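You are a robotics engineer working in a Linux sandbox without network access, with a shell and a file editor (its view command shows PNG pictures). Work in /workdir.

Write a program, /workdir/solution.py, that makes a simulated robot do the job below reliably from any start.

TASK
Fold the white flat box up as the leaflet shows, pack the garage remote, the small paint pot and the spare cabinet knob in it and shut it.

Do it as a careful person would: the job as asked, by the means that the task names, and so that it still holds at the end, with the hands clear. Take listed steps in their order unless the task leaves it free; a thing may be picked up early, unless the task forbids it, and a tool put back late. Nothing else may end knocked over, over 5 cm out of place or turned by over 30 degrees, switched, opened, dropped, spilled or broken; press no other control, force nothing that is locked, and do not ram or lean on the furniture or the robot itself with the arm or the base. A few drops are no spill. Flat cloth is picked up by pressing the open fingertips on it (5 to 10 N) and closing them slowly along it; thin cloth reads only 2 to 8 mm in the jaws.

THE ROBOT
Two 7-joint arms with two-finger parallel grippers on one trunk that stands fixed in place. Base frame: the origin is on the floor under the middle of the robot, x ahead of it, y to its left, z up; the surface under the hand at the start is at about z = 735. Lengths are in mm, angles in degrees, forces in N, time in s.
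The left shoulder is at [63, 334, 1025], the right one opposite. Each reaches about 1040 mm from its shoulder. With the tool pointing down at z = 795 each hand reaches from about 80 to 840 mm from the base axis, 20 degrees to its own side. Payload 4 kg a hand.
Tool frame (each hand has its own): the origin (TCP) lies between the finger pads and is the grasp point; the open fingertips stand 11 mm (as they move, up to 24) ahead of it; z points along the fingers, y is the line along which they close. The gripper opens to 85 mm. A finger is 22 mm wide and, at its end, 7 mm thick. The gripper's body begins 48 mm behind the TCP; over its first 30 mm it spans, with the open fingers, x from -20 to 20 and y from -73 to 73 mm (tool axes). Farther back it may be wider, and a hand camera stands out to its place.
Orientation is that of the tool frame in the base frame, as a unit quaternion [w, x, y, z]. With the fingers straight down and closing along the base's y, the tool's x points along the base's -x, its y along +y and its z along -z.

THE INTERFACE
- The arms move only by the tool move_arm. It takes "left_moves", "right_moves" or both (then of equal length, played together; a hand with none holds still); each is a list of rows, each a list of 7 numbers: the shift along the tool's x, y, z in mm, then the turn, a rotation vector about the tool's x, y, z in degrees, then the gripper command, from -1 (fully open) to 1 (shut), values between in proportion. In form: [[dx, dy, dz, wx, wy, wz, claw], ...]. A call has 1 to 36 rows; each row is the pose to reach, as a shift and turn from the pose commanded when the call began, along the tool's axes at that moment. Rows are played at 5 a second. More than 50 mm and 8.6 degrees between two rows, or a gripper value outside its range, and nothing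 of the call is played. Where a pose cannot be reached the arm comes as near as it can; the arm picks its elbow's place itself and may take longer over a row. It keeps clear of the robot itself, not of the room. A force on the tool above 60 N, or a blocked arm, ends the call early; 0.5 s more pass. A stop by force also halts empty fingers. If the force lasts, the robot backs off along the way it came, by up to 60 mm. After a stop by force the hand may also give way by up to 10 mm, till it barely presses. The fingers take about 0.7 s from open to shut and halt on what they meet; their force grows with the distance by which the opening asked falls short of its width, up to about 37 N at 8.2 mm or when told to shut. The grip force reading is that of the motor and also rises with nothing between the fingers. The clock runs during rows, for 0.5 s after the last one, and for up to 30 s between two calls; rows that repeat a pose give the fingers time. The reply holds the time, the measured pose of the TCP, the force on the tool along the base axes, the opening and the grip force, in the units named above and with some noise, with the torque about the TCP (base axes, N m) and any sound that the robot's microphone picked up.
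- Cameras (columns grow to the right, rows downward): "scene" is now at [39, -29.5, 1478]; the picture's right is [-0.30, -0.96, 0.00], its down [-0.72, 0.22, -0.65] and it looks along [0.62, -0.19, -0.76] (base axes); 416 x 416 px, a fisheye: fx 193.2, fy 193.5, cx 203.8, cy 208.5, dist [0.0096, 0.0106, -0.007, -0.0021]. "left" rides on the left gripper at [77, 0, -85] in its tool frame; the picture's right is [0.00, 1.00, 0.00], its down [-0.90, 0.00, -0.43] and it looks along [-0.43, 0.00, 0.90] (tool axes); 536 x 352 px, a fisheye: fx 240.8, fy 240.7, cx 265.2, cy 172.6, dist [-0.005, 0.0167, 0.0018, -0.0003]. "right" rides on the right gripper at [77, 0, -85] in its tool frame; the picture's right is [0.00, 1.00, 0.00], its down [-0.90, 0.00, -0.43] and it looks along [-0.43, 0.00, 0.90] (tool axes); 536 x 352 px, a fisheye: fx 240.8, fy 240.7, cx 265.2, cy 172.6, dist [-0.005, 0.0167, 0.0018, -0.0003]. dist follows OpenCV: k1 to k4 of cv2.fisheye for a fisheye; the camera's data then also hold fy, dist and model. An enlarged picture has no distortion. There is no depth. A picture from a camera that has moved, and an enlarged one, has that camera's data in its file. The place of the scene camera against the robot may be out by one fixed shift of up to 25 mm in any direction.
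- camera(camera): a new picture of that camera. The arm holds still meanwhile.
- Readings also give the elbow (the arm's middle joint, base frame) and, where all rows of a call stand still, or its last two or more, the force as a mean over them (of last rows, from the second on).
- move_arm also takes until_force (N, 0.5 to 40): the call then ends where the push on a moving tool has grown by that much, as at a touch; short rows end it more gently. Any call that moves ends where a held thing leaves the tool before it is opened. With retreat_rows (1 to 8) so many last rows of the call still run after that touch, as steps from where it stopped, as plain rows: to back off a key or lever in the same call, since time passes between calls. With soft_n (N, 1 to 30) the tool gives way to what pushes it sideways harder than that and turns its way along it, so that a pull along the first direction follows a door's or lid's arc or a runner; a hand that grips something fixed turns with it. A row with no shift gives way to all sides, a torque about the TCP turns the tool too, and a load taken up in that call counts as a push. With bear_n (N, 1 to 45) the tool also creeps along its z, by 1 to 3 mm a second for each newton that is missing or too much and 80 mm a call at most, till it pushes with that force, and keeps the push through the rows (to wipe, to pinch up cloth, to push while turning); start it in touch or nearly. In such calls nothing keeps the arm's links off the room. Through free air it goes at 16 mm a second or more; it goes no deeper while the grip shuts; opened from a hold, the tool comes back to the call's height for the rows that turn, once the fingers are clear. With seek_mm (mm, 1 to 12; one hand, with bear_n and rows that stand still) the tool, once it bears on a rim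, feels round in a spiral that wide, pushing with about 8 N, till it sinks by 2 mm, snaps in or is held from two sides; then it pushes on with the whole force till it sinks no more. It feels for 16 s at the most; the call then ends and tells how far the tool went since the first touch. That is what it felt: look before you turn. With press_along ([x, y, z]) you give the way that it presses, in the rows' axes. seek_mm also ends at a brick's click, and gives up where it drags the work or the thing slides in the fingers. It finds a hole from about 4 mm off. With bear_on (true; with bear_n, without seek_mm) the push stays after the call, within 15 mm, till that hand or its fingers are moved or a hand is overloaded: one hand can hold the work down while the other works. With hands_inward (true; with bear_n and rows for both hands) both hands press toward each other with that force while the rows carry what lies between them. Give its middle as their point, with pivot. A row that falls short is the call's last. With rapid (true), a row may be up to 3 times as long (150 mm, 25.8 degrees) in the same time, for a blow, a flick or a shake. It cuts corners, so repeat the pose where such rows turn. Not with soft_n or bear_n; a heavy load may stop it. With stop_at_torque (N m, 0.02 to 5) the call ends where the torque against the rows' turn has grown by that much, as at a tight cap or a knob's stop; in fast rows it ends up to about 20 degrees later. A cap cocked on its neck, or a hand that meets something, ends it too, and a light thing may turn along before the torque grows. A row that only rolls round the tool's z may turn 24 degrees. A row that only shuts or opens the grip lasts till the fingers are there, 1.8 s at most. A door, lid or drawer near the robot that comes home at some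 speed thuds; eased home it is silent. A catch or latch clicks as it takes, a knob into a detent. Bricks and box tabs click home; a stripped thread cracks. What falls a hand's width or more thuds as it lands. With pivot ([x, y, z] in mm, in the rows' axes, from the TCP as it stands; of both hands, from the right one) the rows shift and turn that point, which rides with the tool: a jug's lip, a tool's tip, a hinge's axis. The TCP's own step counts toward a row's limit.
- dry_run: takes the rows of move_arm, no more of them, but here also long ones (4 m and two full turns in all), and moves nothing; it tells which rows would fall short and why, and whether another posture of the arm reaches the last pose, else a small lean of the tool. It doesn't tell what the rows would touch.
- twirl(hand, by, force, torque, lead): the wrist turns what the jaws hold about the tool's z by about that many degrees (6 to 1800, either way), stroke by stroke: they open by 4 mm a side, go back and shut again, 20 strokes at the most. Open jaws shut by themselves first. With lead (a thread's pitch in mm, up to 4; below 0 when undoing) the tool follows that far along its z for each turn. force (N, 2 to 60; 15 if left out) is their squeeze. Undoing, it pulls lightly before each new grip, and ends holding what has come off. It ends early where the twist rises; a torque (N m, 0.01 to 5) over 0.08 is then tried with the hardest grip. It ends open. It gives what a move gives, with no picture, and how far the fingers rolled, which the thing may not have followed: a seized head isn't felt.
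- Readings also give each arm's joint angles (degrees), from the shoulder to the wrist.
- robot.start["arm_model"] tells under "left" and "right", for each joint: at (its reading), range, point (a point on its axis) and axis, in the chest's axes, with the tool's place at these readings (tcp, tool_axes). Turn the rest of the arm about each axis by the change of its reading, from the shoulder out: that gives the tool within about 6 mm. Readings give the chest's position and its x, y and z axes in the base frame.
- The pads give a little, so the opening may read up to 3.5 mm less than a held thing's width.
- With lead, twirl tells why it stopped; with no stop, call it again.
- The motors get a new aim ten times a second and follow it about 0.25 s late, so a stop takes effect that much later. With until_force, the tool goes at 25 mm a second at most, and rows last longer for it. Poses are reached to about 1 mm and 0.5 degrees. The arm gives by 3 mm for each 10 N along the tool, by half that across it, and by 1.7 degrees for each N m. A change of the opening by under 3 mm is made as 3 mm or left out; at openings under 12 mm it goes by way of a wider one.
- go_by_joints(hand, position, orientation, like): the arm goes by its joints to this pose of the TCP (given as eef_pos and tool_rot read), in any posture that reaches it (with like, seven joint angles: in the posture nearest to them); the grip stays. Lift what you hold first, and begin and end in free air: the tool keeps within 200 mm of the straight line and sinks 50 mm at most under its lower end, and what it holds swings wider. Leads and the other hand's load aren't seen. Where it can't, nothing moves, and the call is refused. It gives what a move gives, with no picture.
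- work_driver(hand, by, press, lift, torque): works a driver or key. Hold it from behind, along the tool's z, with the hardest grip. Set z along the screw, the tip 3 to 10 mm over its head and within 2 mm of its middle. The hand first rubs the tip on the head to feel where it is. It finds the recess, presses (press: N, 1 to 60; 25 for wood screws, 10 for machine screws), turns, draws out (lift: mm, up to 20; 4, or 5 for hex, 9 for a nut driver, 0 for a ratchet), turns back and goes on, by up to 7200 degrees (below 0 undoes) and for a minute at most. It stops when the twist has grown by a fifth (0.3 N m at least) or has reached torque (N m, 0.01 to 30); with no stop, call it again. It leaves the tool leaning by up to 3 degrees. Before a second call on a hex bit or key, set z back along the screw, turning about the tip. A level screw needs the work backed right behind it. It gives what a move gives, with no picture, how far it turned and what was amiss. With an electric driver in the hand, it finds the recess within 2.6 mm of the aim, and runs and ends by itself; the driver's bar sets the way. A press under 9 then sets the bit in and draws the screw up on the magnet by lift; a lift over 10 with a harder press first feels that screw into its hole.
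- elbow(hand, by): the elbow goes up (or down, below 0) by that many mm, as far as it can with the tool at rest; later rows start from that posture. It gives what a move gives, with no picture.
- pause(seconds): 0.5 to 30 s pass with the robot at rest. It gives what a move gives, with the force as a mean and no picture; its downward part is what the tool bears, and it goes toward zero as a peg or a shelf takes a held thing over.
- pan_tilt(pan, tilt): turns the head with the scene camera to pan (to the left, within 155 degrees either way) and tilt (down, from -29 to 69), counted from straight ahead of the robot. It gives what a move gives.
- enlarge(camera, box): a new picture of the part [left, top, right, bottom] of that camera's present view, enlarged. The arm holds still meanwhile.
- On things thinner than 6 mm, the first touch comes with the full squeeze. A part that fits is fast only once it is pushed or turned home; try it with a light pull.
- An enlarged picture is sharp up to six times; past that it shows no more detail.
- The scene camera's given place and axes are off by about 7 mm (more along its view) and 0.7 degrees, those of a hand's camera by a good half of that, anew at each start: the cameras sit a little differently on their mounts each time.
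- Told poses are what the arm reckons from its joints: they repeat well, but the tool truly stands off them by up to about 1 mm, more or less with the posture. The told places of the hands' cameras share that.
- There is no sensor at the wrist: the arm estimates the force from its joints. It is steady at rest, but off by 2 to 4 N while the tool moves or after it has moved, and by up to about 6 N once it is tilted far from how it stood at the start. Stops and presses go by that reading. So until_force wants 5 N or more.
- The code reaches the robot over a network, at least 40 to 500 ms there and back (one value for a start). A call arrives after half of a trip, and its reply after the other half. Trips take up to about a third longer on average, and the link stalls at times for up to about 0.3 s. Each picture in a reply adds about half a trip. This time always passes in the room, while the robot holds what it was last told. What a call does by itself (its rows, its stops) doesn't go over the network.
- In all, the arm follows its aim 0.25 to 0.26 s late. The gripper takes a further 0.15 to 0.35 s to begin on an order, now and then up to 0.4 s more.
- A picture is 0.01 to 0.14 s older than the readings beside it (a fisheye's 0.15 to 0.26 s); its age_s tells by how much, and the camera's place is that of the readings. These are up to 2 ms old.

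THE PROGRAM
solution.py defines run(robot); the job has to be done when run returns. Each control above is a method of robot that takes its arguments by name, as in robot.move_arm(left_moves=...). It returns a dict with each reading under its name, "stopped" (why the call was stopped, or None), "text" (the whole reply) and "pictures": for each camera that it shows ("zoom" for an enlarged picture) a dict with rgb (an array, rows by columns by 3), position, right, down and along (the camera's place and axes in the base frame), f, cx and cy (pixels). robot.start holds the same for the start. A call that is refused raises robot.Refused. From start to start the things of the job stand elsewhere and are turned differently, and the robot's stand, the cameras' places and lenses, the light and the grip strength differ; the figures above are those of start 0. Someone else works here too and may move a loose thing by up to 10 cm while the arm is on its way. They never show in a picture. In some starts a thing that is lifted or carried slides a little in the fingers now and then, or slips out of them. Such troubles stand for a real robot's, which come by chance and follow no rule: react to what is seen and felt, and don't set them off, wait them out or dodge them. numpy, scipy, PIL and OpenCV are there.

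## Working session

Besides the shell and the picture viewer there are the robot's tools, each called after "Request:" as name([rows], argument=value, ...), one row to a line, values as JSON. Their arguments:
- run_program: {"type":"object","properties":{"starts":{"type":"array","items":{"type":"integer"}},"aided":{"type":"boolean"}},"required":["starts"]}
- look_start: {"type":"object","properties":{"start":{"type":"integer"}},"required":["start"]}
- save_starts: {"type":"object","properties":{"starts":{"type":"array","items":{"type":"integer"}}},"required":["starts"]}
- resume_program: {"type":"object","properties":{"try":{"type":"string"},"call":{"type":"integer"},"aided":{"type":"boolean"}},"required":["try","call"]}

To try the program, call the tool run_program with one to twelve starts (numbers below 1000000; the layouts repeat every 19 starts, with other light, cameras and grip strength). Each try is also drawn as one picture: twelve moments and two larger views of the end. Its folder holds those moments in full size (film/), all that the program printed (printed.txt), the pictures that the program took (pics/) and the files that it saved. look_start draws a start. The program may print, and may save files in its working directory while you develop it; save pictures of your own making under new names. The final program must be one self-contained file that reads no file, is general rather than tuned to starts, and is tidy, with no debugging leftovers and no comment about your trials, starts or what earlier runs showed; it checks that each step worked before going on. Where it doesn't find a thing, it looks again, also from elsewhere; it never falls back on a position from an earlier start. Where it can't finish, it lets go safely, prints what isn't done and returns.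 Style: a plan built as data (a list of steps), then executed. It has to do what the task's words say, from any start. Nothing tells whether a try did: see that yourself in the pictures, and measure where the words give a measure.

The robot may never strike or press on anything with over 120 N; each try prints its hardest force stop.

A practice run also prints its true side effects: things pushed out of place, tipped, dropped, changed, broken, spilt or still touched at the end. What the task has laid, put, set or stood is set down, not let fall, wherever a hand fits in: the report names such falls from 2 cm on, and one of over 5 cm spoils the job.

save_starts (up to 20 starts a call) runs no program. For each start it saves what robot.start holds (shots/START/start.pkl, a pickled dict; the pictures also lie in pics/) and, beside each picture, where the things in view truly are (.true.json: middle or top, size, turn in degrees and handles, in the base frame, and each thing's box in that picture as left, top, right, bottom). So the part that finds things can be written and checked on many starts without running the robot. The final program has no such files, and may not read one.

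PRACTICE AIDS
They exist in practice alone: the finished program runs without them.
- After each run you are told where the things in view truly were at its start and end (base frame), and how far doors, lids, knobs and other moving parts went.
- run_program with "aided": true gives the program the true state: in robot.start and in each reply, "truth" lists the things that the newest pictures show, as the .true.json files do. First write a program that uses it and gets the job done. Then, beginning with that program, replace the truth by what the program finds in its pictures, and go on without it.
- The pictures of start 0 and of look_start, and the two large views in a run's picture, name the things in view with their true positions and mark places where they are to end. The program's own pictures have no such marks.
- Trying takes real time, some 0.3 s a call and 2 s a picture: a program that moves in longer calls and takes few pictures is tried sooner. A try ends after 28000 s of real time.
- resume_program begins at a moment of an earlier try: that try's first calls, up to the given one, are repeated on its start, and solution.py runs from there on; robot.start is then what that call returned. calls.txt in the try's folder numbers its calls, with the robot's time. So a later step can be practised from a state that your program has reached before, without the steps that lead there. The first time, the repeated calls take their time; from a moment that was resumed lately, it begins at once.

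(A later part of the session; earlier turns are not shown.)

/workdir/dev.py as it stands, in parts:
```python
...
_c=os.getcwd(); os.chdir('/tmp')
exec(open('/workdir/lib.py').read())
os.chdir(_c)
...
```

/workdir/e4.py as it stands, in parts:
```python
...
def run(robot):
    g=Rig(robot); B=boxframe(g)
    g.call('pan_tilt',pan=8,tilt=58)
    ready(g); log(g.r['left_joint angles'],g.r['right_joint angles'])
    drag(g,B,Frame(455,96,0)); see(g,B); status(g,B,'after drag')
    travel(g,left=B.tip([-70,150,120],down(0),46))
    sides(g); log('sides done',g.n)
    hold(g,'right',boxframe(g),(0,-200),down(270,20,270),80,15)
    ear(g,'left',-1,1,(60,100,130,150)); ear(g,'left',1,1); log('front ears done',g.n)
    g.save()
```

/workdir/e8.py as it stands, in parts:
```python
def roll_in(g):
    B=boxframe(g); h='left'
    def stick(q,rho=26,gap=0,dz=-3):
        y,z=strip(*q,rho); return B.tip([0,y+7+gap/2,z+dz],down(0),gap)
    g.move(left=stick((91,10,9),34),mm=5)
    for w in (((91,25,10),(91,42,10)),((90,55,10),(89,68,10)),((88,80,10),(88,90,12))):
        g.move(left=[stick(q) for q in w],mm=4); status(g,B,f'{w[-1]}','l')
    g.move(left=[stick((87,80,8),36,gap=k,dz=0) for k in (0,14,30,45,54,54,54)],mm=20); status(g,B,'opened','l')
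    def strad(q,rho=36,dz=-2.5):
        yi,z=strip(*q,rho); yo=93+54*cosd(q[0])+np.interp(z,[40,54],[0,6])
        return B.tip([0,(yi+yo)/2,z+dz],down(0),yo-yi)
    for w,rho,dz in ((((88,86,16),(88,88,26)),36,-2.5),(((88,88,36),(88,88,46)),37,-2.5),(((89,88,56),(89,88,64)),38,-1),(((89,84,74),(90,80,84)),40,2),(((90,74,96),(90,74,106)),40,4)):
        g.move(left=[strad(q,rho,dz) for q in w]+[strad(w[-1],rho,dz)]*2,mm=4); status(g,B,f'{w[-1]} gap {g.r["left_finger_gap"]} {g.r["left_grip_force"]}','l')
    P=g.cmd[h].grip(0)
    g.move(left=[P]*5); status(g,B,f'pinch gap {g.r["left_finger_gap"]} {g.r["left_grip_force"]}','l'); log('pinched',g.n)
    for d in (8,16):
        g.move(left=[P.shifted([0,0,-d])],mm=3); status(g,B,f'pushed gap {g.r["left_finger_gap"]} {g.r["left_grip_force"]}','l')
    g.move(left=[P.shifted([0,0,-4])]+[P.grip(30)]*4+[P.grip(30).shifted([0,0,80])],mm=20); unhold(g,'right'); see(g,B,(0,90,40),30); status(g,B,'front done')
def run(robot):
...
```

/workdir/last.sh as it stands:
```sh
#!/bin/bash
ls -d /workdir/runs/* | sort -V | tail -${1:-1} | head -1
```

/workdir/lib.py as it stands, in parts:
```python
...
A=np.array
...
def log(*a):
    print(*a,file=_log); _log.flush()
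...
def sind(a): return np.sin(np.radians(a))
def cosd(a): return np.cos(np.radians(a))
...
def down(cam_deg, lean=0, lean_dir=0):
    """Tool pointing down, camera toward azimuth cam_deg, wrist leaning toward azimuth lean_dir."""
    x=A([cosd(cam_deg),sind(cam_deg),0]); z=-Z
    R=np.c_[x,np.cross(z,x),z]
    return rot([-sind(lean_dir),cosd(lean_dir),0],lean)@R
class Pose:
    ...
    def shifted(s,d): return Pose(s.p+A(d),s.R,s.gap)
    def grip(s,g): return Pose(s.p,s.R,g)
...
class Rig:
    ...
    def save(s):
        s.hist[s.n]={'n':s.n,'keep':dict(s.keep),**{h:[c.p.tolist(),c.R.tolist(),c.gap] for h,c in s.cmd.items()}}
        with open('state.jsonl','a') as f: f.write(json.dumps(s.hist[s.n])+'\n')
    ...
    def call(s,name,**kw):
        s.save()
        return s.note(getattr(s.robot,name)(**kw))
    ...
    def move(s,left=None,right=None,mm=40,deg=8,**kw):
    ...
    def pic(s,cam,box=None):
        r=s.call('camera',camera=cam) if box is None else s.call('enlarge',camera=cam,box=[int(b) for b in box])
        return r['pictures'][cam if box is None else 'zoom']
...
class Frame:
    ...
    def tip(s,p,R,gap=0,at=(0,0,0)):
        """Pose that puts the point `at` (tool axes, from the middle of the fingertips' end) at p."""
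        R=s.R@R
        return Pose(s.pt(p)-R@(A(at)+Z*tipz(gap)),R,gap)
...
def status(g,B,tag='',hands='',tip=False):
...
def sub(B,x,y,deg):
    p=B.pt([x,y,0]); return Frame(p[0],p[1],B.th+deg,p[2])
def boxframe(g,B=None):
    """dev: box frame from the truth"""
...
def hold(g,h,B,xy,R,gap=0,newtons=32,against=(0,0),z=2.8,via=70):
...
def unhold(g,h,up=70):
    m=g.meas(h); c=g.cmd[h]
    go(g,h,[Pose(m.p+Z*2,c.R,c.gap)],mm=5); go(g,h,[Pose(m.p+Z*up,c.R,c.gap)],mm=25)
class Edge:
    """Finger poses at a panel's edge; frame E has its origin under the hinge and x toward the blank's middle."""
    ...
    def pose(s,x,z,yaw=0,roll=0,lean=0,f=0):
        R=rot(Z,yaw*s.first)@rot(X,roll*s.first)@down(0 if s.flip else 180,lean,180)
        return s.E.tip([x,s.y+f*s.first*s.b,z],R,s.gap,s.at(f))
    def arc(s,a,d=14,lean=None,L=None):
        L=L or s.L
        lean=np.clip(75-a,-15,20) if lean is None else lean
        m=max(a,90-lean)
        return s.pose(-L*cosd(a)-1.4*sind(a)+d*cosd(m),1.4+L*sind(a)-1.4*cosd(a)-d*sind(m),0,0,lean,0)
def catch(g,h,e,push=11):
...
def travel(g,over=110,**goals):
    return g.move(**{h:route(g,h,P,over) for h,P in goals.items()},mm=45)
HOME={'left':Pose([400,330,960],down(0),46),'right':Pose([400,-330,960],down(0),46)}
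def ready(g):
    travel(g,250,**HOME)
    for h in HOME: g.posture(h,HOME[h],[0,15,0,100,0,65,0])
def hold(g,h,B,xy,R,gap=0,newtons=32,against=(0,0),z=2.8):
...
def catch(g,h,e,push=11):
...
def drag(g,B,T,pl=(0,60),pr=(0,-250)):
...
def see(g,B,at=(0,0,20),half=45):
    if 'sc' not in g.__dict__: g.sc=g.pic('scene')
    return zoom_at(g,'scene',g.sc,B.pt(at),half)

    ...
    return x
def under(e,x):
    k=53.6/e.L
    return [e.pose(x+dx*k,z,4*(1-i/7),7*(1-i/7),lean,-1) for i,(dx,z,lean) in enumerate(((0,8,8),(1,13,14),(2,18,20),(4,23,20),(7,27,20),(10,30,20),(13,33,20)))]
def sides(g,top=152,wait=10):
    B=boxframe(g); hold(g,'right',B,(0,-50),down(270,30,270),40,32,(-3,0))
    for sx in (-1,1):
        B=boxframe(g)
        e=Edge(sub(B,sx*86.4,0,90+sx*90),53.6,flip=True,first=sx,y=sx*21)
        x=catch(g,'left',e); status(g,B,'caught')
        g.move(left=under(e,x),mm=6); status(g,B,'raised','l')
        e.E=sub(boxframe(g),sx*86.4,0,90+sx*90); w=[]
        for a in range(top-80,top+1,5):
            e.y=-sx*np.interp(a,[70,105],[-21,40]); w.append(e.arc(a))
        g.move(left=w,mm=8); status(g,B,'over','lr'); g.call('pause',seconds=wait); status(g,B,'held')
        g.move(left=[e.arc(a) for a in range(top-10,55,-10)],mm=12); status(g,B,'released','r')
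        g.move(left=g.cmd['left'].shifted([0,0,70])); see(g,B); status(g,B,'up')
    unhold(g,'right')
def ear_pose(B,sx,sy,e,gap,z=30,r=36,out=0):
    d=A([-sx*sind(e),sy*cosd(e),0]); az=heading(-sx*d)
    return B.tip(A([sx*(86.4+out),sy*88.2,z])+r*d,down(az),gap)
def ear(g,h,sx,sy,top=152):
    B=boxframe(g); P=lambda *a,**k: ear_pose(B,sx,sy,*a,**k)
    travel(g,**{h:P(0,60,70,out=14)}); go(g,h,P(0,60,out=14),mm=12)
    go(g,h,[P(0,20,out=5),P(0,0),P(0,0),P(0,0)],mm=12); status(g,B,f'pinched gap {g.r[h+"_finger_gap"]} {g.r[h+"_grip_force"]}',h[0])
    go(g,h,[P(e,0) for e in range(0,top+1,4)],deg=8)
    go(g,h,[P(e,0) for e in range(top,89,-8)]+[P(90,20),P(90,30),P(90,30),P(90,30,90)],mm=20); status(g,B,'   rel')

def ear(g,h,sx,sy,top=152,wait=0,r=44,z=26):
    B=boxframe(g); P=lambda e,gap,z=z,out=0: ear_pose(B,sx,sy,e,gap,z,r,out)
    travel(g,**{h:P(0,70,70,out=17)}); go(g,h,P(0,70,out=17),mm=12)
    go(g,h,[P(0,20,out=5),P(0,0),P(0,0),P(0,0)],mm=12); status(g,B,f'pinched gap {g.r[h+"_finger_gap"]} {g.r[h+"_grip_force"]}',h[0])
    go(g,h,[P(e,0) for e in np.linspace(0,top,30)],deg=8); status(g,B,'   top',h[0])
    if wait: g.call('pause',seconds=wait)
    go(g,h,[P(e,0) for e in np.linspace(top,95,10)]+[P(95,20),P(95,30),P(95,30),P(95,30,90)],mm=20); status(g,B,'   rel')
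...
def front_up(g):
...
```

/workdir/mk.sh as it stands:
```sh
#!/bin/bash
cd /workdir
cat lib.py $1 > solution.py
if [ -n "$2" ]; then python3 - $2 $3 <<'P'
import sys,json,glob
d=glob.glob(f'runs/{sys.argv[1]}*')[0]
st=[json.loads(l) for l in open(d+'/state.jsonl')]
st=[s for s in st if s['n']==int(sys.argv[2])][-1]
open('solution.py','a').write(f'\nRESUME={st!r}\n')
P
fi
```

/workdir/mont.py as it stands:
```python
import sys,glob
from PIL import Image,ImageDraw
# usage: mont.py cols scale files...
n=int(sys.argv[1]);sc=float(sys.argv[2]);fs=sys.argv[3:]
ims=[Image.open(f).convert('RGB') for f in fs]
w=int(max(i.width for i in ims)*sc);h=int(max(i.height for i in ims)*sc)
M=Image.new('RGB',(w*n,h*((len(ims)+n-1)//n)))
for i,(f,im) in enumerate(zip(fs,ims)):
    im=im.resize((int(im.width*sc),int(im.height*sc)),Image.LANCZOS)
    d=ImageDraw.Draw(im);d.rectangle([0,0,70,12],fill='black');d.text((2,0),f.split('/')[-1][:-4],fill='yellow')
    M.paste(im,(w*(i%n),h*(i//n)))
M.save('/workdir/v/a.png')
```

```bash
cd /workdir
python3 - <<'E'
s=open('/workdir/lib.py').read()
s+='''
def under(e,x):
    k=53.6/e.L
    return [e.pose(x+dx*k,z,4*(1-i/7),7*(1-i/7),lean,-1) for i,(dx,z,lean) in enumerate(((0,6,9),(1,10,16),(2.5,14,22),(4,18,22),(6,21,22),(9,23,22),(12,24,22)))]
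def sides(g,top=160,wait=15):
    B=boxframe(g); hold(g,'right',B,(0,-50),down(270,30,270),40,32,(-3,0))
    for sx in (-1,1):
        B=boxframe(g)
        e=Edge(sub(B,sx*86.4,0,90+sx*90),53.6,flip=True,first=sx,y=sx*21)
        x=catch(g,'left',e,12); status(g,B,'caught')
        g.move(left=under(e,x),mm=6); status(g,B,'raised','l')
        e.E=sub(boxframe(g),sx*86.4,0,90+sx*90); w=[]
        for a in range(55,top+1,5):
            e.y=-sx*np.interp(a,[70,105],[-21,40]); w.append(e.arc(a,np.interp(a,[90,130],[18,14])))
        g.move(left=w[:4],mm=8); status(g,B,'70','l')
        g.move(left=w[4:],mm=8); status(g,B,'over','lr'); g.call('pause',seconds=wait); status(g,B,'held')
        g.move(left=[e.arc(a) for a in range(top-10,55,-10)],mm=12); status(g,B,'released','r')
        g.move(left=g.cmd['left'].shifted([0,0,70])); see(g,B); status(g,B,'up')
    unhold(g,'right')
'''
open('/workdir/lib.py','w').write(s)
s=open('/workdir/e8.py').read()
a=s.index("    for w,rho,dz in"); b=s.index("    g.move(left=[P.shifted([0,0,-4])]")
s=s[:a]+'''    for w,rho,dz in ((((88,86,16),(88,88,26)),38,-2.5),(((88,88,36),(88,88,46)),42,-2.5),(((89,88,56),(89,88,64)),46,-1),(((89,84,74),(90,80,84)),46,1)):
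        g.move(left=[strad(q,rho,dz) for q in w]+[strad(w[-1],rho,dz)]*2,mm=4); status(g,B,f'{w[-1]} gap {g.r["left_finger_gap"]} {g.r["left_grip_force"]}','l')
    log('before pinch',g.n)
    P=strad((90,74,106),46,5).grip(0)
    g.move(left=[P]*5); status(g,B,f'pinch gap {g.r["left_finger_gap"]} {g.r["left_grip_force"]}','l')
    for i in range(5):
        if g.r["left_finger_gap"]<12: break
        g.call('pause',seconds=5); status(g,B,f'pinch gap {g.r["left_finger_gap"]} {g.r["left_grip_force"]}','l')
'''+s[b:].replace("[P.shifted([0,0,-4])]+","[P.shifted([0,0,-12])]+")
open('/workdir/e8.py','w').write(s)
E
./mk.sh e8.py
```

```text
(no output)
```

Request:
run_program(starts=[0], aided=true)

```text
start 0: the program ran to its end; ended at 300 s after 117 calls; force stops 0; side effects: none; picture: runs/022_start0/film.png
truly, at the start (base frame, mm): white flat box middle [483.0, 128.0, 736.0], turned -179.0 degrees; garage remote middle [586.0, 393.0, 743.0], turned -97.0 degrees; white flat box inside top [483.0, 126.0, 738.0], turned -179.0 degrees; small paint pot middle [445.0, -327.0, 748.0], turned 23.0 degrees; spare cabinet knob middle [460.0, 378.0, 747.0], turned -33.0 degrees; white flat box inner wall middle [480.0, 305.0, 736.0], turned to -0.0 degrees (shut 90.0, open 0.0); white flat box wall top middle [481.0, 276.0, 736.0], turned to -0.0 degrees (shut 90.0, open 0.0); white flat box front wall middle [481.0, 246.0, 736.0], turned to -0.0 degrees (shut 90.0, open 0.0); white flat box left front ear middle [594.0, 247.0, 736.0], turned to -0.0 degrees (shut 90.0, open 0.0); white flat box right front ear middle [368.0, 244.0, 736.0], turned to -0.0 degrees (shut 90.0, open 0.0); white flat box right back ear middle [371.0, 9.0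, 736.0], turned to 0.0 degrees (shut 90.0, open 0.0); white flat box right lid wing middle [383.0, -108.0, 736.0], turned to 0.0 degrees (shut 90.0, open 0.0); white flat box back wall middle [484.0, 9.0, 736.0], turned to -0.0 degrees (shut 90.0, open 0.0); white flat box lid middle [485.0, -104.0, 736.0], turned to 0.0 degrees (shut 90.0, open 0.0); white flat box right side middle [369.0, 126.0, 736.0], turned to 0.0 degrees (shut 90.0, open 0.0); white flat box lid flap middle [487.0, -212.0, 736.0], turned to 0.0 degrees (shut 90.0, open 0.0)
truly, at the end (base frame, mm): white flat box middle [457.0, 98.0, 737.0], turned -179.0 degrees; garage remote middle [586.0, 393.0, 743.0], turned -97.0 degrees; white flat box inside top [457.0, 97.0, 738.0], turned -179.0 degrees; small paint pot middle [445.0, -327.0, 748.0], turned 23.0 degrees; spare cabinet knob middle [460.0, 378.0, 747.0], turned -33.0 degrees; white flat box wall top middle [455.0, 187.0, 790.0], turned to 80.1 degrees (shut 90.0, open 0.0); white flat box inner wall middle [455.0, 183.0, 765.0], turned to 99.0 degrees (shut 90.0, open 0.0); white flat box front wall middle [455.0, 190.0, 763.0], turned to 89.6 degrees (shut 90.0, open 0.0); white flat box left back ear middle [516.0, 7.0, 763.0], turned to 82.6 degrees (shut 90.0, open 0.0); white flat box right back ear middle [401.0, 5.0, 763.0], turned to 82.5 degrees (shut 90.0, open 0.0); white flat box left front ear middle [513.0, 188.0, 763.0], turned to 89.6 degrees (shut 90.0, open 0.0); white flat box right front ear middle [398.0, 186.0, 763.0], turned to 89.6 degrees (shut 90.0, open 0.0); white flat box back wall middle [459.0, -20.0, 737.0], turned to 0.0 degrees (shut 90.0, open 0.0); white flat box left side middle [544.0, 100.0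, 763.0], turned to 89.5 degrees (shut 90.0, open 0.0); white flat box right side middle [371.0, 97.0, 763.0], turned to 90.4 degrees (shut 90.0, open 0.0); white flat box lid middle [461.0, -133.0, 737.0], turned to -0.0 degrees (shut 90.0, open 0.0)
truly, parts that move: white flat box inner wall turns from 90 (shut) to 0 (open) degrees: -0 at the start, -0 to 108.8 on the way, 99 at the end; white flat box wall top turns from 90 (shut) to 0 (open) degrees: -0 at the start, -0.2 to 97.9 on the way, 80.1 at the end; white flat box front wall turns from 90 (shut) to 0 (open) degrees: -0 at the start, -0.6 to 90.6 on the way, 89.6 at the end; white flat box left front ear turns from 90 (shut) to 0 (open) degrees: -0 at the start, -28.2 to 156.6 on the way, 89.6 at the end; white flat box right front ear turns from 90 (shut) to 0 (open) degrees: -0 at the start, -50.8 to 156.7 on the way, 89.6 at the end; white flat box right back ear turns from 90 (shut) to 0 (open) degrees: 0 at the start, -50.8 to 157.1 on the way, 82.5 at the end; white flat box right lid wing turns from 90 (shut) to 0 (open) degrees: 0 at the start, 0 to 0 on the way, 0 at the end; white flat box back wall turns from 90 (shut) to 0 (open) degrees: -0 at the start, -0.4 to 0.3 on the way, 0 at the end
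```

```bash
cd /workdir && D=$(./last.sh); echo $D; grep -v "press x\|table z\|hold \|caught F\|pinched gap\|   top" $D/log.txt; tail -1 $D/calls.txt
```

```text
/workdir/runs/022_start0
[9] dragged L:e(1.7,1.4,2.7) F(1.9,4.1,4.1) R:e(1.0,0.8,2.6) F(1.0,2.3,6.0) box(456,99,736) y180 t0
[12] after drag box(455,99,737) y180 t0
[24] caught Rs=7 box(457,99,736) y180 t0
[25] raised L:e(-5.6,1.3,1.1) F(-10.9,2.1,0.1) Rs=35 box(460,99,736) y179 t0
[26] 70 L:e(-2.6,0.8,-0.2) F(-5.7,0.8,0.0) Rs=66
[27] over L:e(-5.4,0.0,6.8) F(-11.0,-0.2,17.9) R:e(4.0,3.1,17.2) F(1.0,-1.1,28.8) Rs=146 Rf=-22 Rb=-22 box(461,99,736) y179 t0
[28] held Rs=152 Rf=-51 Rb=-51
[29] released R:e(4.5,3.4,17.3) F(1.6,-0.8,28.5) Rs=133 Rf=-27 Rb=-27
[31] up Rs=110
[38] caught Ls=11 Rs=91 box(458,99,736) y180 t0
[39] raised L:e(4.5,1.6,3.1) F(10.7,0.9,0.6) Ls=38
[40] 70 L:e(0.6,0.5,1.4) F(3.7,0.5,-1.8) Ls=69
[41] over L:e(4.8,0.1,9.7) F(5.9,1.7,14.0) R:e(1.6,3.3,17.3) F(-2.0,-1.6,29.8) Ls=143 Lf=-15 Lb=-15 box(458,100,736) y180 t0
[42] held Ls=147 Lf=-28 Lb=-28 box(457,100,736) y180 t0
[43] released R:e(1.5,3.3,17.3) F(-2.3,-1.8,29.8) Ls=88 Lf=-14 Lb=-14
[45] up
   # 46 stopped in row 4 (right hand): the held thing left the tool; the commanded pose is now the measured one
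sides done 48
[60]    rel Rs=90 Rf=93
[67]    rel Lf=93 box(456,98,737) y-179 t0
[78]    rel Rs=90 Rb=82 FW=-1 box(456,97,737) y-179 t0
[83]    rel Ls=88 Lb=83 FW=-1 box(457,97,737) y-179 t0
[86] ears done
[99] raised L:e(-0.6,2.3,1.9) F(0.1,7.0,-1.1) FW=10 WT=8 IW=7
[100] 75 L:e(-0.3,0.2,1.7) F(-0.4,2.7,-1.1) FW=67
[102] 90 L:e(-0.4,-0.1,1.2) F(0.2,2.9,-1.0) FW=88 WT=5 IW=5
[104] (91, 42, 10) L:e(-0.4,0.3,3.3) F(-0.4,4.0,3.3) FW=91 WT=36 IW=13
[105] (89, 68, 10) L:e(-0.2,-2.2,3.4) F(0.4,0.2,4.5) FW=90 WT=61 IW=12
[106] (88, 90, 12) L:e(-0.3,-1.9,4.9) F(0.0,0.4,5.8) Ls=89 FW=89 WT=88 IW=11
[107] opened L:e(-0.6,-0.7,2.5) F(1.3,-1.2,0.9) Ls=88 FW=90 WT=74 IW=6
[108] (88, 88, 26) gap 45.6 0.0 L:e(-0.5,-1.5,2.9) F(-0.2,0.6,3.1) Ls=90 WT=96 IW=12
[109] (88, 88, 46) gap 40.8 1.1 L:e(-0.1,-1.7,3.6) F(-0.1,-0.4,4.2) Lf=92 Rf=92 WT=98 IW=32
   # 110 stopped in row 6 (left hand): the held thing left the tool; the commanded pose is now the measured one
[111] (89, 88, 64) gap 32.0 2.3 L:e(0.6,-1.0,1.5) F(-0.9,-0.2,3.2) Lf=91 Rf=91 IW=50
[112] (90, 80, 84) gap 24.4 6.1 L:e(0.5,-0.8,1.2) F(-0.0,-1.5,2.9) Lf=90 Rf=90 WT=97 IW=62
before pinch 112
[113] pinch gap 9.2 30.9 L:e(0.7,1.8,0.6) F(0.8,3.2,1.8) WT=71 IW=109 box(457,98,736) y-179 t0
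[117] front done WT=80 IW=99 box(457,98,737) y-179 t0
117 299.3 s enlarge
```

```bash
cd /workdir
python3 - <<'E'
s=open('/workdir/e8.py').read()
open('/workdir/lib.py','a').write(s[:s.index('def run')]+'''
def lid_axes(a,b):
    return A([0,-91.6-53*cosd(a),1.4+53*sind(a)]),A([0,-cosd(a+b),sind(a+b)]),A([0,sind(a+b),cosd(a+b)])
def tool(x,z): return np.c_[x,np.cross(z,x),z]
def ang(g,n): return g.T[n]['now']
''')
E
cat > e9.py <<'E'
def seat(g):
    B=boxframe(g); R=down(0)
    travel(g,left=B.tip([0,87,70],R,0)); g.move(left=B.tip([0,87,58],R,0),mm=5)
    for z in (48,40): g.move(left=B.tip([0,87,z],R,0),mm=3); status(g,B,'seat','l')
    g.move(left=B.tip([0,87,70],R,0),mm=6); status(g,B,'seated')
def grab_front(g):
    B=boxframe(g); R=down(0)
    g.move(left=[B.tip([0,88.2,75],R,40)]*3+[B.tip([0,88.2,30],R,40)]+[B.tip([0,88.2,30],R,0)]*4,mm=15); status(g,B,f'front held {g.r["left_finger_gap"]}','l')
def lid_up(g):
    h='right'; B=boxframe(g)
    e=Edge(sub(B,0,-91.6,90),271.9,gap=30)
    x=catch(g,h,e,5); status(g,B,'caught')
    g.move(right=under(e,x),mm=6); status(g,B,'raised','r')
    g.move(right=[e.arc(a,18) for a in range(12,31,3)],mm=12); status(g,B,'30','r')
    g.move(right=[e.arc(a,22) for a in range(35,101,5)],mm=16); status(g,B,'100','r')
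    g.call('pause',seconds=5)
    g.move(right=[e.arc(a,22) for a in range(95,34,-5)],mm=25); status(g,B,'back','r')
    g.move(right=g.cmd[h].shifted([0,-50,20])); see(g,B,(0,-150,80),50); status(g,B,'lid rests')
def wing(g,sx,top=100):
    B=boxframe(g); a,b=ang(g,'back wall'),ang(g,'lid'); H,u,n=lid_axes(a,b)
    def P(e,gap,s=134):
        w=sx*X*cosd(e)+n*sind(e); return B.tip(H+sx*82*X+s*u+26*w,tool(sx*w,-u),gap)
    travel(g,260,right=P(0,60,240)); g.move(right=[P(0,60)]+[P(0,0)]*5,mm=20); status(g,B,f'wing pinched {g.r["right_finger_gap"]}','r')
    g.move(right=[P(e,0) for e in np.linspace(0,top,20)]); status(g,B,'wing top','r')
    g.move(right=[P(e,0) for e in np.linspace(top,55,6)]+[P(55,24)]*3+[P(55,24,240)],mm=20); status(g,B,'wing rel')
def flap(g,top=130):
    B=boxframe(g); a,b=ang(g,'back wall'),ang(g,'lid')
    def P(f,gap,a=a,r=20):
        H,u,n=lid_axes(a,b); d=u*cosd(f)+n*sind(f); return B.tip(H+172.9*u+r*d,tool(X,-d),gap)
    g.move(right=[P(0,60,r=70),P(0,60)]+[P(0,0)]*5,mm=20); status(g,B,f'flap pinched {g.r["right_finger_gap"]}','r')
    A_=lambda f: np.interp(f,[40,top],[a,20])
    g.move(right=[P(f,0,A_(f)) for f in np.linspace(0,top,30)]); status(g,B,'flap top','r'); log(g.r['right_joint angles'])
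    g.move(right=[P(f,0,np.interp(f,[68,top],[a,20])) for f in np.linspace(top,68,10)]+[P(68,30)]*3+[P(68,30,r=90)],mm=20); status(g,B,'flap rel')
def run(robot):
    g=Rig(robot); g.pic('scene')
    seat(g); grab_front(g); lid_up(g); log('lid up',g.n)
    wing(g,-1); wing(g,1); see(g,boxframe(g),(0,-150,80),50); flap(g); see(g,boxframe(g),(0,-150,80),50); status(g,boxframe(g),'end')
    g.save()
E
./mk.sh e9.py 022 117
```

```text
(no output)
```

Request:
resume_program(try="022_start0", call=117, aided=true)

```text
start 0: the program ran to its end; ended at 390 s after 33 calls; force stops 0; side effects: ob paint on the floor; owners box front is still touched; owners box inner is still touched; owners box flap is still touched; ob paint was dropped, not set down; picture: runs/023_start0/film.png
truly, at the start (base frame, mm): white flat box middle [483.0, 128.0, 736.0], turned -179.0 degrees; garage remote middle [586.0, 393.0, 743.0], turned -97.0 degrees; white flat box inside top [483.0, 126.0, 738.0], turned -179.0 degrees; small paint pot middle [445.0, -327.0, 748.0], turned 23.0 degrees; spare cabinet knob middle [460.0, 378.0, 747.0], turned -33.0 degrees; white flat box inner wall middle [480.0, 305.0, 736.0], turned to -0.0 degrees (shut 90.0, open 0.0); white flat box wall top middle [481.0, 276.0, 736.0], turned to -0.0 degrees (shut 90.0, open 0.0); white flat box front wall middle [481.0, 246.0, 736.0], turned to -0.0 degrees (shut 90.0, open 0.0); white flat box left front ear middle [594.0, 247.0, 736.0], turned to -0.0 degrees (shut 90.0, open 0.0); white flat box right front ear middle [368.0, 244.0, 736.0], turned to -0.0 degrees (shut 90.0, open 0.0); white flat box right back ear middle [371.0, 9.0, 736.0], turned to 0.0 degrees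 (shut 90.0, open 0.0); white flat box right lid wing middle [383.0, -108.0, 736.0], turned to 0.0 degrees (shut 90.0, open 0.0); white flat box back wall middle [484.0, 9.0, 736.0], turned to -0.0 degrees (shut 90.0, open 0.0); white flat box lid middle [485.0, -104.0, 736.0], turned to 0.0 degrees (shut 90.0, open 0.0); white flat box right side middle [369.0, 126.0, 736.0], turned to 0.0 degrees (shut 90.0, open 0.0); white flat box lid flap middle [487.0, -212.0, 736.0], turned to 0.0 degrees (shut 90.0, open 0.0)
truly, at the end (base frame, mm): white flat box middle [457.0, 97.0, 740.0], turned -179.0 degrees; garage remote middle [586.0, 393.0, 743.0], turned -97.0 degrees; white flat box inside top [457.0, 95.0, 741.0], turned -179.0 degrees; small paint pot middle [-246.0, -1105.0, 13.0], turned -24.0 degrees; spare cabinet knob middle [460.0, 378.0, 747.0], turned -33.0 degrees; white flat box wall top middle [455.0, 186.0, 790.0], turned to 93.4 degrees (shut 90.0, open 0.0); white flat box front wall middle [456.0, 189.0, 764.0], turned to 90.2 degrees (shut 90.0, open 0.0); white flat box inner wall middle [456.0, 182.0, 764.0], turned to 87.1 degrees (shut 90.0, open 0.0); white flat box lid flap middle [460.0, -180.0, 843.0], turned to 117.5 degrees (shut 90.0, open 0.0); white flat box left front ear middle [513.0, 187.0, 764.0], turned to 89.8 degrees (shut 90.0, open 0.0); white flat box right front ear middle [399.0, 185.0, 764.0], turned to 89.8 degrees (shut 90.0, open 0.0); white flat box lid middle [460.0, -123.0, 789.0], turned to 23.8 degrees (shut 90.0, open 0.0); white flat box left lid wing middle [555.0, -117.0, 805.0], turned to 50.1 degrees (shut 90.0, open 0.0); white flat box right lid wing middle [364.0, -120.0, 804.0], turned to 49.8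 degrees (shut 90.0, open 0.0); white flat box left side middle [543.0, 99.0, 767.0], turned to 89.6 degrees (shut 90.0, open 0.0); white flat box right side middle [370.0, 96.0, 766.0], turned to 90.3 degrees (shut 90.0, open 0.0)
truly, parts that move: white flat box inner wall turns from 90 (shut) to 0 (open) degrees: -0 at the start, -0 to 108.8 on the way, 87.1 at the end; white flat box wall top turns from 90 (shut) to 0 (open) degrees: -0 at the start, -0.2 to 97.9 on the way, 93.4 at the end; white flat box front wall turns from 90 (shut) to 0 (open) degrees: -0 at the start, -0.6 to 90.6 on the way, 90.2 at the end; white flat box left front ear turns from 90 (shut) to 0 (open) degrees: -0 at the start, -28.2 to 156.6 on the way, 89.8 at the end; white flat box right front ear turns from 90 (shut) to 0 (open) degrees: -0 at the start, -50.8 to 156.7 on the way, 89.8 at the end; white flat box right back ear turns from 90 (shut) to 0 (open) degrees: 0 at the start, -50.8 to 157.1 on the way, 82.2 at the end; white flat box right lid wing turns from 90 (shut) to 0 (open) degrees: 0 at the start, -0.4 to 99.3 on the way, 49.8 at the end; white flat box back wall turns from 90 (shut) to 0 (open) degrees: -0 at the start, -0.4 to 0.3 on the way, -0.1 at the end
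```

```bash
cd /workdir && D=$(./last.sh); echo $D; cat $D/log.txt; tail -1 $D/calls.txt;  python3 mont.py 3 1 $D/pics/*zoom.png
```

```text
/workdir/runs/023_start0
   # 121 heard: click, click
[121] seat L:e(0.8,-0.4,7.6) F(-4.0,0.2,15.3) Ls=90 Rs=90 Lf=90 Rf=90 Lb=83 Rb=82 FW=90 WT=86 IW=93 box(457,98,736) y-179 t0
[122] seat L:e(0.8,-0.9,14.7) F(-7.7,1.9,30.7) WT=93 IW=86
[123] seated box(457,98,737) y-179 t0
[124] front held 9.6 L:e(0.3,0.2,-0.6) F(0.0,1.0,-0.6) Lb=82 WT=94 IW=87
   table z-0.2 F -0.1,0.9,9.2
   press x2.0 z-2.7 F -5.6,0.1,10.1 edge -1.2,19.7,-0.3
   caught F -1.1,-1.1,1.2 e -0.4,-0.6,-0.8
[129] caught Lid=1
[130] raised R:e(0.2,0.2,-0.6) F(1.7,-0.7,-1.0) WT=93 Lid=4
[131] 30 R:e(0.6,0.0,-0.2) F(0.4,-3.1,-1.2) Lid=18 Fl=3
[132] 100 R:e(0.3,-0.2,-0.9) F(-1.2,1.6,0.7) WT=94 Lid=14
[134] back R:e(0.3,0.1,-1.4) F(0.2,-0.7,1.3) Fl=1
[137] lid rests
lid up 137
[139] wing pinched 3.2 R:e(0.1,-2.2,3.9) F(1.6,-9.8,16.8) Lid=15 box(457,99,737) y-179 t0
[140] wing top R:e(1.5,-0.3,1.9) F(9.5,-3.1,20.3) Lid=13 Rw=99 box(457,102,738) y-179 t0
   # 141 heard: thud
[141] wing rel WT=93 Rw=50 box(457,98,737) y-179 t0
[143] wing pinched 3.2 R:e(4.2,-5.8,7.3) F(2.6,-12.6,19.9) Lid=14
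[144] wing top R:e(1.3,-2.4,1.6) F(2.7,-8.8,6.5) Lid=11 Lw=100 box(457,103,737) y-179 t0
[145] wing rel WT=94 Lw=50 box(457,98,737) y-179 t0
[147] flap pinched 2.9 R:e(1.9,-4.0,4.2) F(0.0,-11.0,14.7) Fl=2
   # 148 right hand out of reach, approached as far as the arm can: row 29 (row 29: the arm would meet the other arm; short by 5.0 mm and 8.0 degrees)
[148] flap top R:e(0.0,0.0,0.0) F(-0.1,4.3,0.4) WT=93 Lid=24 Fl=117 box(457,97,740) y-179 t1
[67.2, 64.5, 40.8, 75.3, 8.7, 85.0, -36.8]
   # 149 right hand out of reach, approached as far as the arm can: row 1 (row 1: the arm would meet the other arm; short by 3.0 mm and 7.0 degrees)
[149] flap rel
[150] end
150 390.2 s enlarge
```

View /workdir/v/a.png

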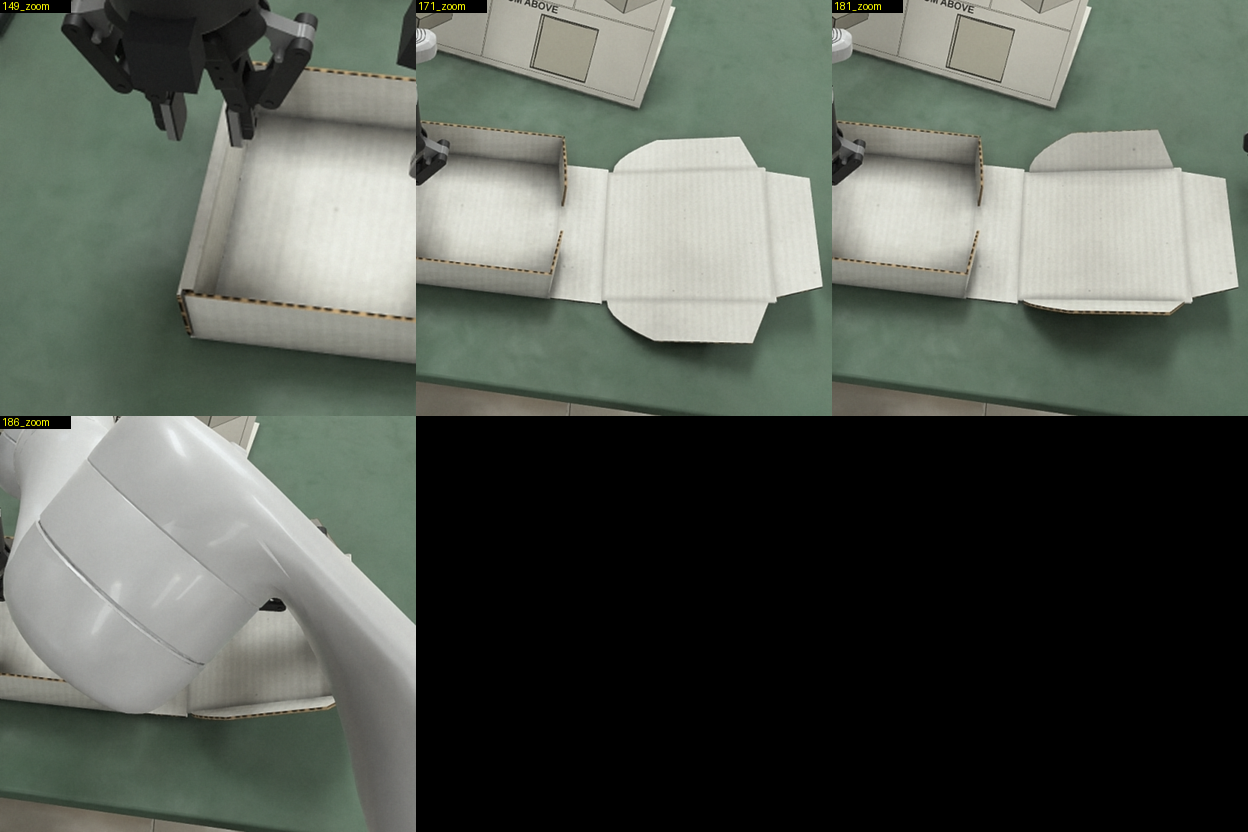

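```bash
cd /workdir
python3 - <<'E'
s=open('/workdir/e9.py').read()
s=s[s.index('def lid_up'):s.index('def run')]
open('/workdir/lib.py','a').write(s+'''
def tray(g):
    B=boxframe(g)
    travel(g,left=B.tip([-70,150,120],down(0),46))
    sides(g,155,25); log('sides done',g.n)
    hold(g,'right',boxframe(g),(0,-200),down(270,20,270),0,15)
    ear(g,'left',-1,1,164,8); ear(g,'left',1,1,164,8); unhold(g,'right'); 
    hold(g,'left',boxframe(g),(0,150),down(90,20,90),0,15)
    ear(g,'right',-1,-1,166,15); ear(g,'right',1,-1,166,15); unhold(g,'left'); see(g,boxframe(g)); status(g,B,'ears done')
    front_up(g); roll_in(g)
''')
E
cat > e10.py <<'E'
def run(robot):
    g=Rig(robot); B=boxframe(g)
    g.call('pan_tilt',pan=8,tilt=58)
    ready(g)
    drag(g,B,Frame(450,100,0)); see(g,B); status(g,B,'after drag')
    tray(g)
    hold(g,'left',boxframe(g),(0,92),down(0,30,90),0,25,z=55.8); see(g,B,(0,-100,20),50); status(g,B,'seated')
    lid_up(g); log('lid up',g.n)
    if ang(g,'back wall')<30: return g.save()
    wing(g,-1); wing(g,1); see(g,boxframe(g),(0,-150,80),50); flap(g); travel(g,250,right=HOME['right']); see(g,boxframe(g),(0,-150,80),50); status(g,boxframe(g),'end')
    g.save()
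E
./mk.sh e10.py
```

```text
(no output)
```

Request:
run_program(starts=[0], aided=true)

```text
start 0: the program ran to its end; ended at 394 s after 140 calls; force stops 0; side effects: none; picture: runs/024_start0/film.png
truly, at the start (base frame, mm): white flat box middle [483.0, 128.0, 736.0], turned -179.0 degrees; garage remote middle [586.0, 393.0, 743.0], turned -97.0 degrees; white flat box inside top [483.0, 126.0, 738.0], turned -179.0 degrees; small paint pot middle [445.0, -327.0, 748.0], turned 23.0 degrees; spare cabinet knob middle [460.0, 378.0, 747.0], turned -33.0 degrees; white flat box inner wall middle [480.0, 305.0, 736.0], turned to -0.0 degrees (shut 90.0, open 0.0); white flat box wall top middle [481.0, 276.0, 736.0], turned to -0.0 degrees (shut 90.0, open 0.0); white flat box front wall middle [481.0, 246.0, 736.0], turned to -0.0 degrees (shut 90.0, open 0.0); white flat box left front ear middle [594.0, 247.0, 736.0], turned to -0.0 degrees (shut 90.0, open 0.0); white flat box right front ear middle [368.0, 244.0, 736.0], turned to -0.0 degrees (shut 90.0, open 0.0); white flat box right back ear middle [371.0, 9.0, 736.0], turned to 0.0 degrees (shut 90.0, open 0.0); white flat box right lid wing middle [383.0, -108.0, 736.0], turned to 0.0 degrees (shut 90.0, open 0.0); white flat box back wall middle [484.0, 9.0, 736.0], turned to -0.0 degrees (shut 90.0, open 0.0); white flat box lid middle [485.0, -104.0, 736.0], turned to 0.0 degrees (shut 90.0, open 0.0); white flat box right side middle [369.0, 126.0, 736.0], turned to 0.0 degrees (shut 90.0, open 0.0); white flat box lid flap middle [487.0, -212.0, 736.0], turned to 0.0 degrees (shut 90.0, open 0.0)
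truly, at the end (base frame, mm): white flat box middle [459.0, 96.0, 736.0], turned 180.0 degrees; garage remote middle [586.0, 393.0, 743.0], turned -97.0 degrees; white flat box inside top [459.0, 94.0, 738.0], turned 180.0 degrees; small paint pot middle [445.0, -327.0, 748.0], turned 23.0 degrees; spare cabinet knob middle [460.0, 378.0, 747.0], turned -33.0 degrees; white flat box wall top middle [459.0, 184.0, 790.0], turned to 80.5 degrees (shut 90.0, open 0.0); white flat box front wall middle [459.0, 187.0, 763.0], turned to 89.5 degrees (shut 90.0, open 0.0); white flat box inner wall middle [459.0, 180.0, 764.0], turned to 98.6 degrees (shut 90.0, open 0.0); white flat box right front ear middle [402.0, 184.0, 764.0], turned to 89.6 degrees (shut 90.0, open 0.0); white flat box left front ear middle [517.0, 184.0, 764.0], turned to 89.6 degrees (shut 90.0, open 0.0); white flat box lid flap middle [459.0, -201.0, 862.0], turned to 1.1 degrees (shut 90.0, open 0.0); white flat box right side middle [372.0, 96.0, 763.0], turned to 88.9 degrees (shut 90.0, open 0.0); white flat box left side middle [546.0, 96.0, 763.0], turned to 88.8 degrees (shut 90.0, open 0.0); white flat box lid middle [459.0, -117.0, 794.0], turned to 34.0 degrees (shut 90.0, open 0.0); white flat box right back ear middle [401.0, 9.0, 764.0], turned to 92.9 degrees (shut 90.0, open 0.0); white flat box left back ear middle [517.0, 9.0, 764.0], turned to 93.5 degrees (shut 90.0, open 0.0)
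truly, parts that move: white flat box inner wall turns from 90 (shut) to 0 (open) degrees: -0 at the start, -0 to 108.4 on the way, 98.6 at the end; white flat box wall top turns from 90 (shut) to 0 (open) degrees: -0 at the start, -0.2 to 98.2 on the way, 80.5 at the end; white flat box front wall turns from 90 (shut) to 0 (open) degrees: -0 at the start, -1 to 90.6 on the way, 89.5 at the end; white flat box left front ear turns from 90 (shut) to 0 (open) degrees: -0 at the start, -22.5 to 156.9 on the way, 89.6 at the end; white flat box right front ear turns from 90 (shut) to 0 (open) degrees: -0 at the start, -27.9 to 156.8 on the way, 89.6 at the end; white flat box right back ear turns from 90 (shut) to 0 (open) degrees: 0 at the start, -27.9 to 156.4 on the way, 92.9 at the end; white flat box right lid wing turns from 90 (shut) to 0 (open) degrees: 0 at the start, 0 to 0 on the way, 0 at the end; white flat box back wall turns from 90 (shut) to 0 (open) degrees: -0 at the start, -0.7 to 0.3 on the way, -0 at the end
```

```bash
cd /workdir && D=$(./last.sh); echo $D; grep -v "press x\|table z\|caught\|pinched gap\|   top\|\] (\|raised" $D/log.txt; tail -1 $D/calls.txt;  python3 mont.py 3 1 $(ls $D/pics/*zoom.png | tail -3)
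```

```text
/workdir/runs/024_start0
[9] dragged L:e(1.6,1.6,2.5) F(1.7,3.5,4.7) R:e(3.1,0.6,2.7) F(1.4,2.8,6.6) box(456,103,736) y180 t0
[12] after drag box(455,102,737) y-180 t0
   hold right F -4.1,-1.0,32.0 e 2.5,3.6,18.3
[27] 70 L:e(-2.8,1.1,0.4) F(-5.1,0.3,-0.1) Rs=65 box(460,102,736) y179 t0
[28] over L:e(-4.6,0.2,5.0) F(-9.7,-1.3,15.8) R:e(5.6,3.5,18.1) F(-0.1,-0.2,31.0) Rs=143 Rf=-16 Rb=-16 box(461,102,736) y179 t0
[29] held Rs=147 Rf=-28 Rb=-28
[30] released R:e(6.1,3.7,18.1) F(0.1,-0.4,30.8) Rs=88 Rf=-13 Rb=-13
[32] up
[41] 70 L:e(1.2,0.2,0.9) F(4.2,-0.5,-1.1) Ls=68
[42] over L:e(5.1,-0.1,7.8) F(7.2,0.3,10.2) R:e(3.4,4.0,18.1) F(-1.9,-0.5,31.1) Ls=140 Lf=-10 Lb=-10
[43] held Ls=144 Lf=-22 Lb=-22 box(458,103,736) y-180 t0
[44] released R:e(3.4,4.1,18.1) F(-2.4,-0.7,31.9) Ls=86 Lf=-10 Lb=-10
[46] up
   # 47 stopped in row 5 (right hand): the held thing left the tool; the commanded pose is now the measured one
sides done 49
   hold right F -1.7,-1.8,14.8 e 0.2,0.5,7.5
[61]    rel Rs=88 Rf=93 box(458,103,737) y-180 t0
[68]    rel Ls=86 Lf=93 BW=-1
   hold left F 0.3,-0.3,13.1 e 1.5,-1.1,7.2
[82]    rel Rb=93 FW=-1 box(458,102,737) y-180 t0
[89]    rel Ls=87 Lb=94 FW=-1 box(460,103,737) y179 t0
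[92] ears done box(459,103,737) y180 t0
   hold right F -1.8,-1.4,24.6 e 3.6,4.0,15.6
[106] 75 L:e(-0.2,-0.5,1.5) F(-0.0,3.2,-0.7) FW=67 WT=8 IW=8
[108] 90 L:e(-0.6,-0.3,1.0) F(-0.5,2.7,-2.1) FW=88 WT=5 IW=5
[113] opened L:e(-0.3,-0.8,2.1) F(0.1,-1.2,1.5) Ls=87 Rs=88 Lf=93 FW=85 WT=80 IW=6
before pinch 117
[118] pinch gap 9.2 34.1 L:e(-0.2,0.7,2.2) F(2.5,2.0,2.6) Ls=88 Rs=89 Lf=90 Rf=90 WT=72 IW=108
[122] front done Ls=89 WT=79 IW=100 box(459,103,737) y180 t0
   # 126 heard: click, click
   hold left F -0.7,1.4,23.5 e 2.8,0.3,10.0
[128] seated Lf=91 WT=80 IW=99 box(459,103,736) y180 t0
[135] 30 R:e(-0.5,-0.7,0.1) F(-1.0,-1.7,0.1) Lid=16 Fl=3 box(458,96,738) y180 t0
[136] 100 R:e(-0.7,-0.4,0.4) F(-2.3,0.1,0.1) Lf=90 Rf=90 Lid=83 Fl=2 box(459,88,762) y180 t16
[138] back R:e(-0.5,-0.4,0.0) F(-0.2,-0.0,0.2) Lid=34 Fl=1 box(459,95,742) y180 t3
[140] lid rests box(459,96,736) y180 t0
lid up 140
140 394.0 s enlarge
```

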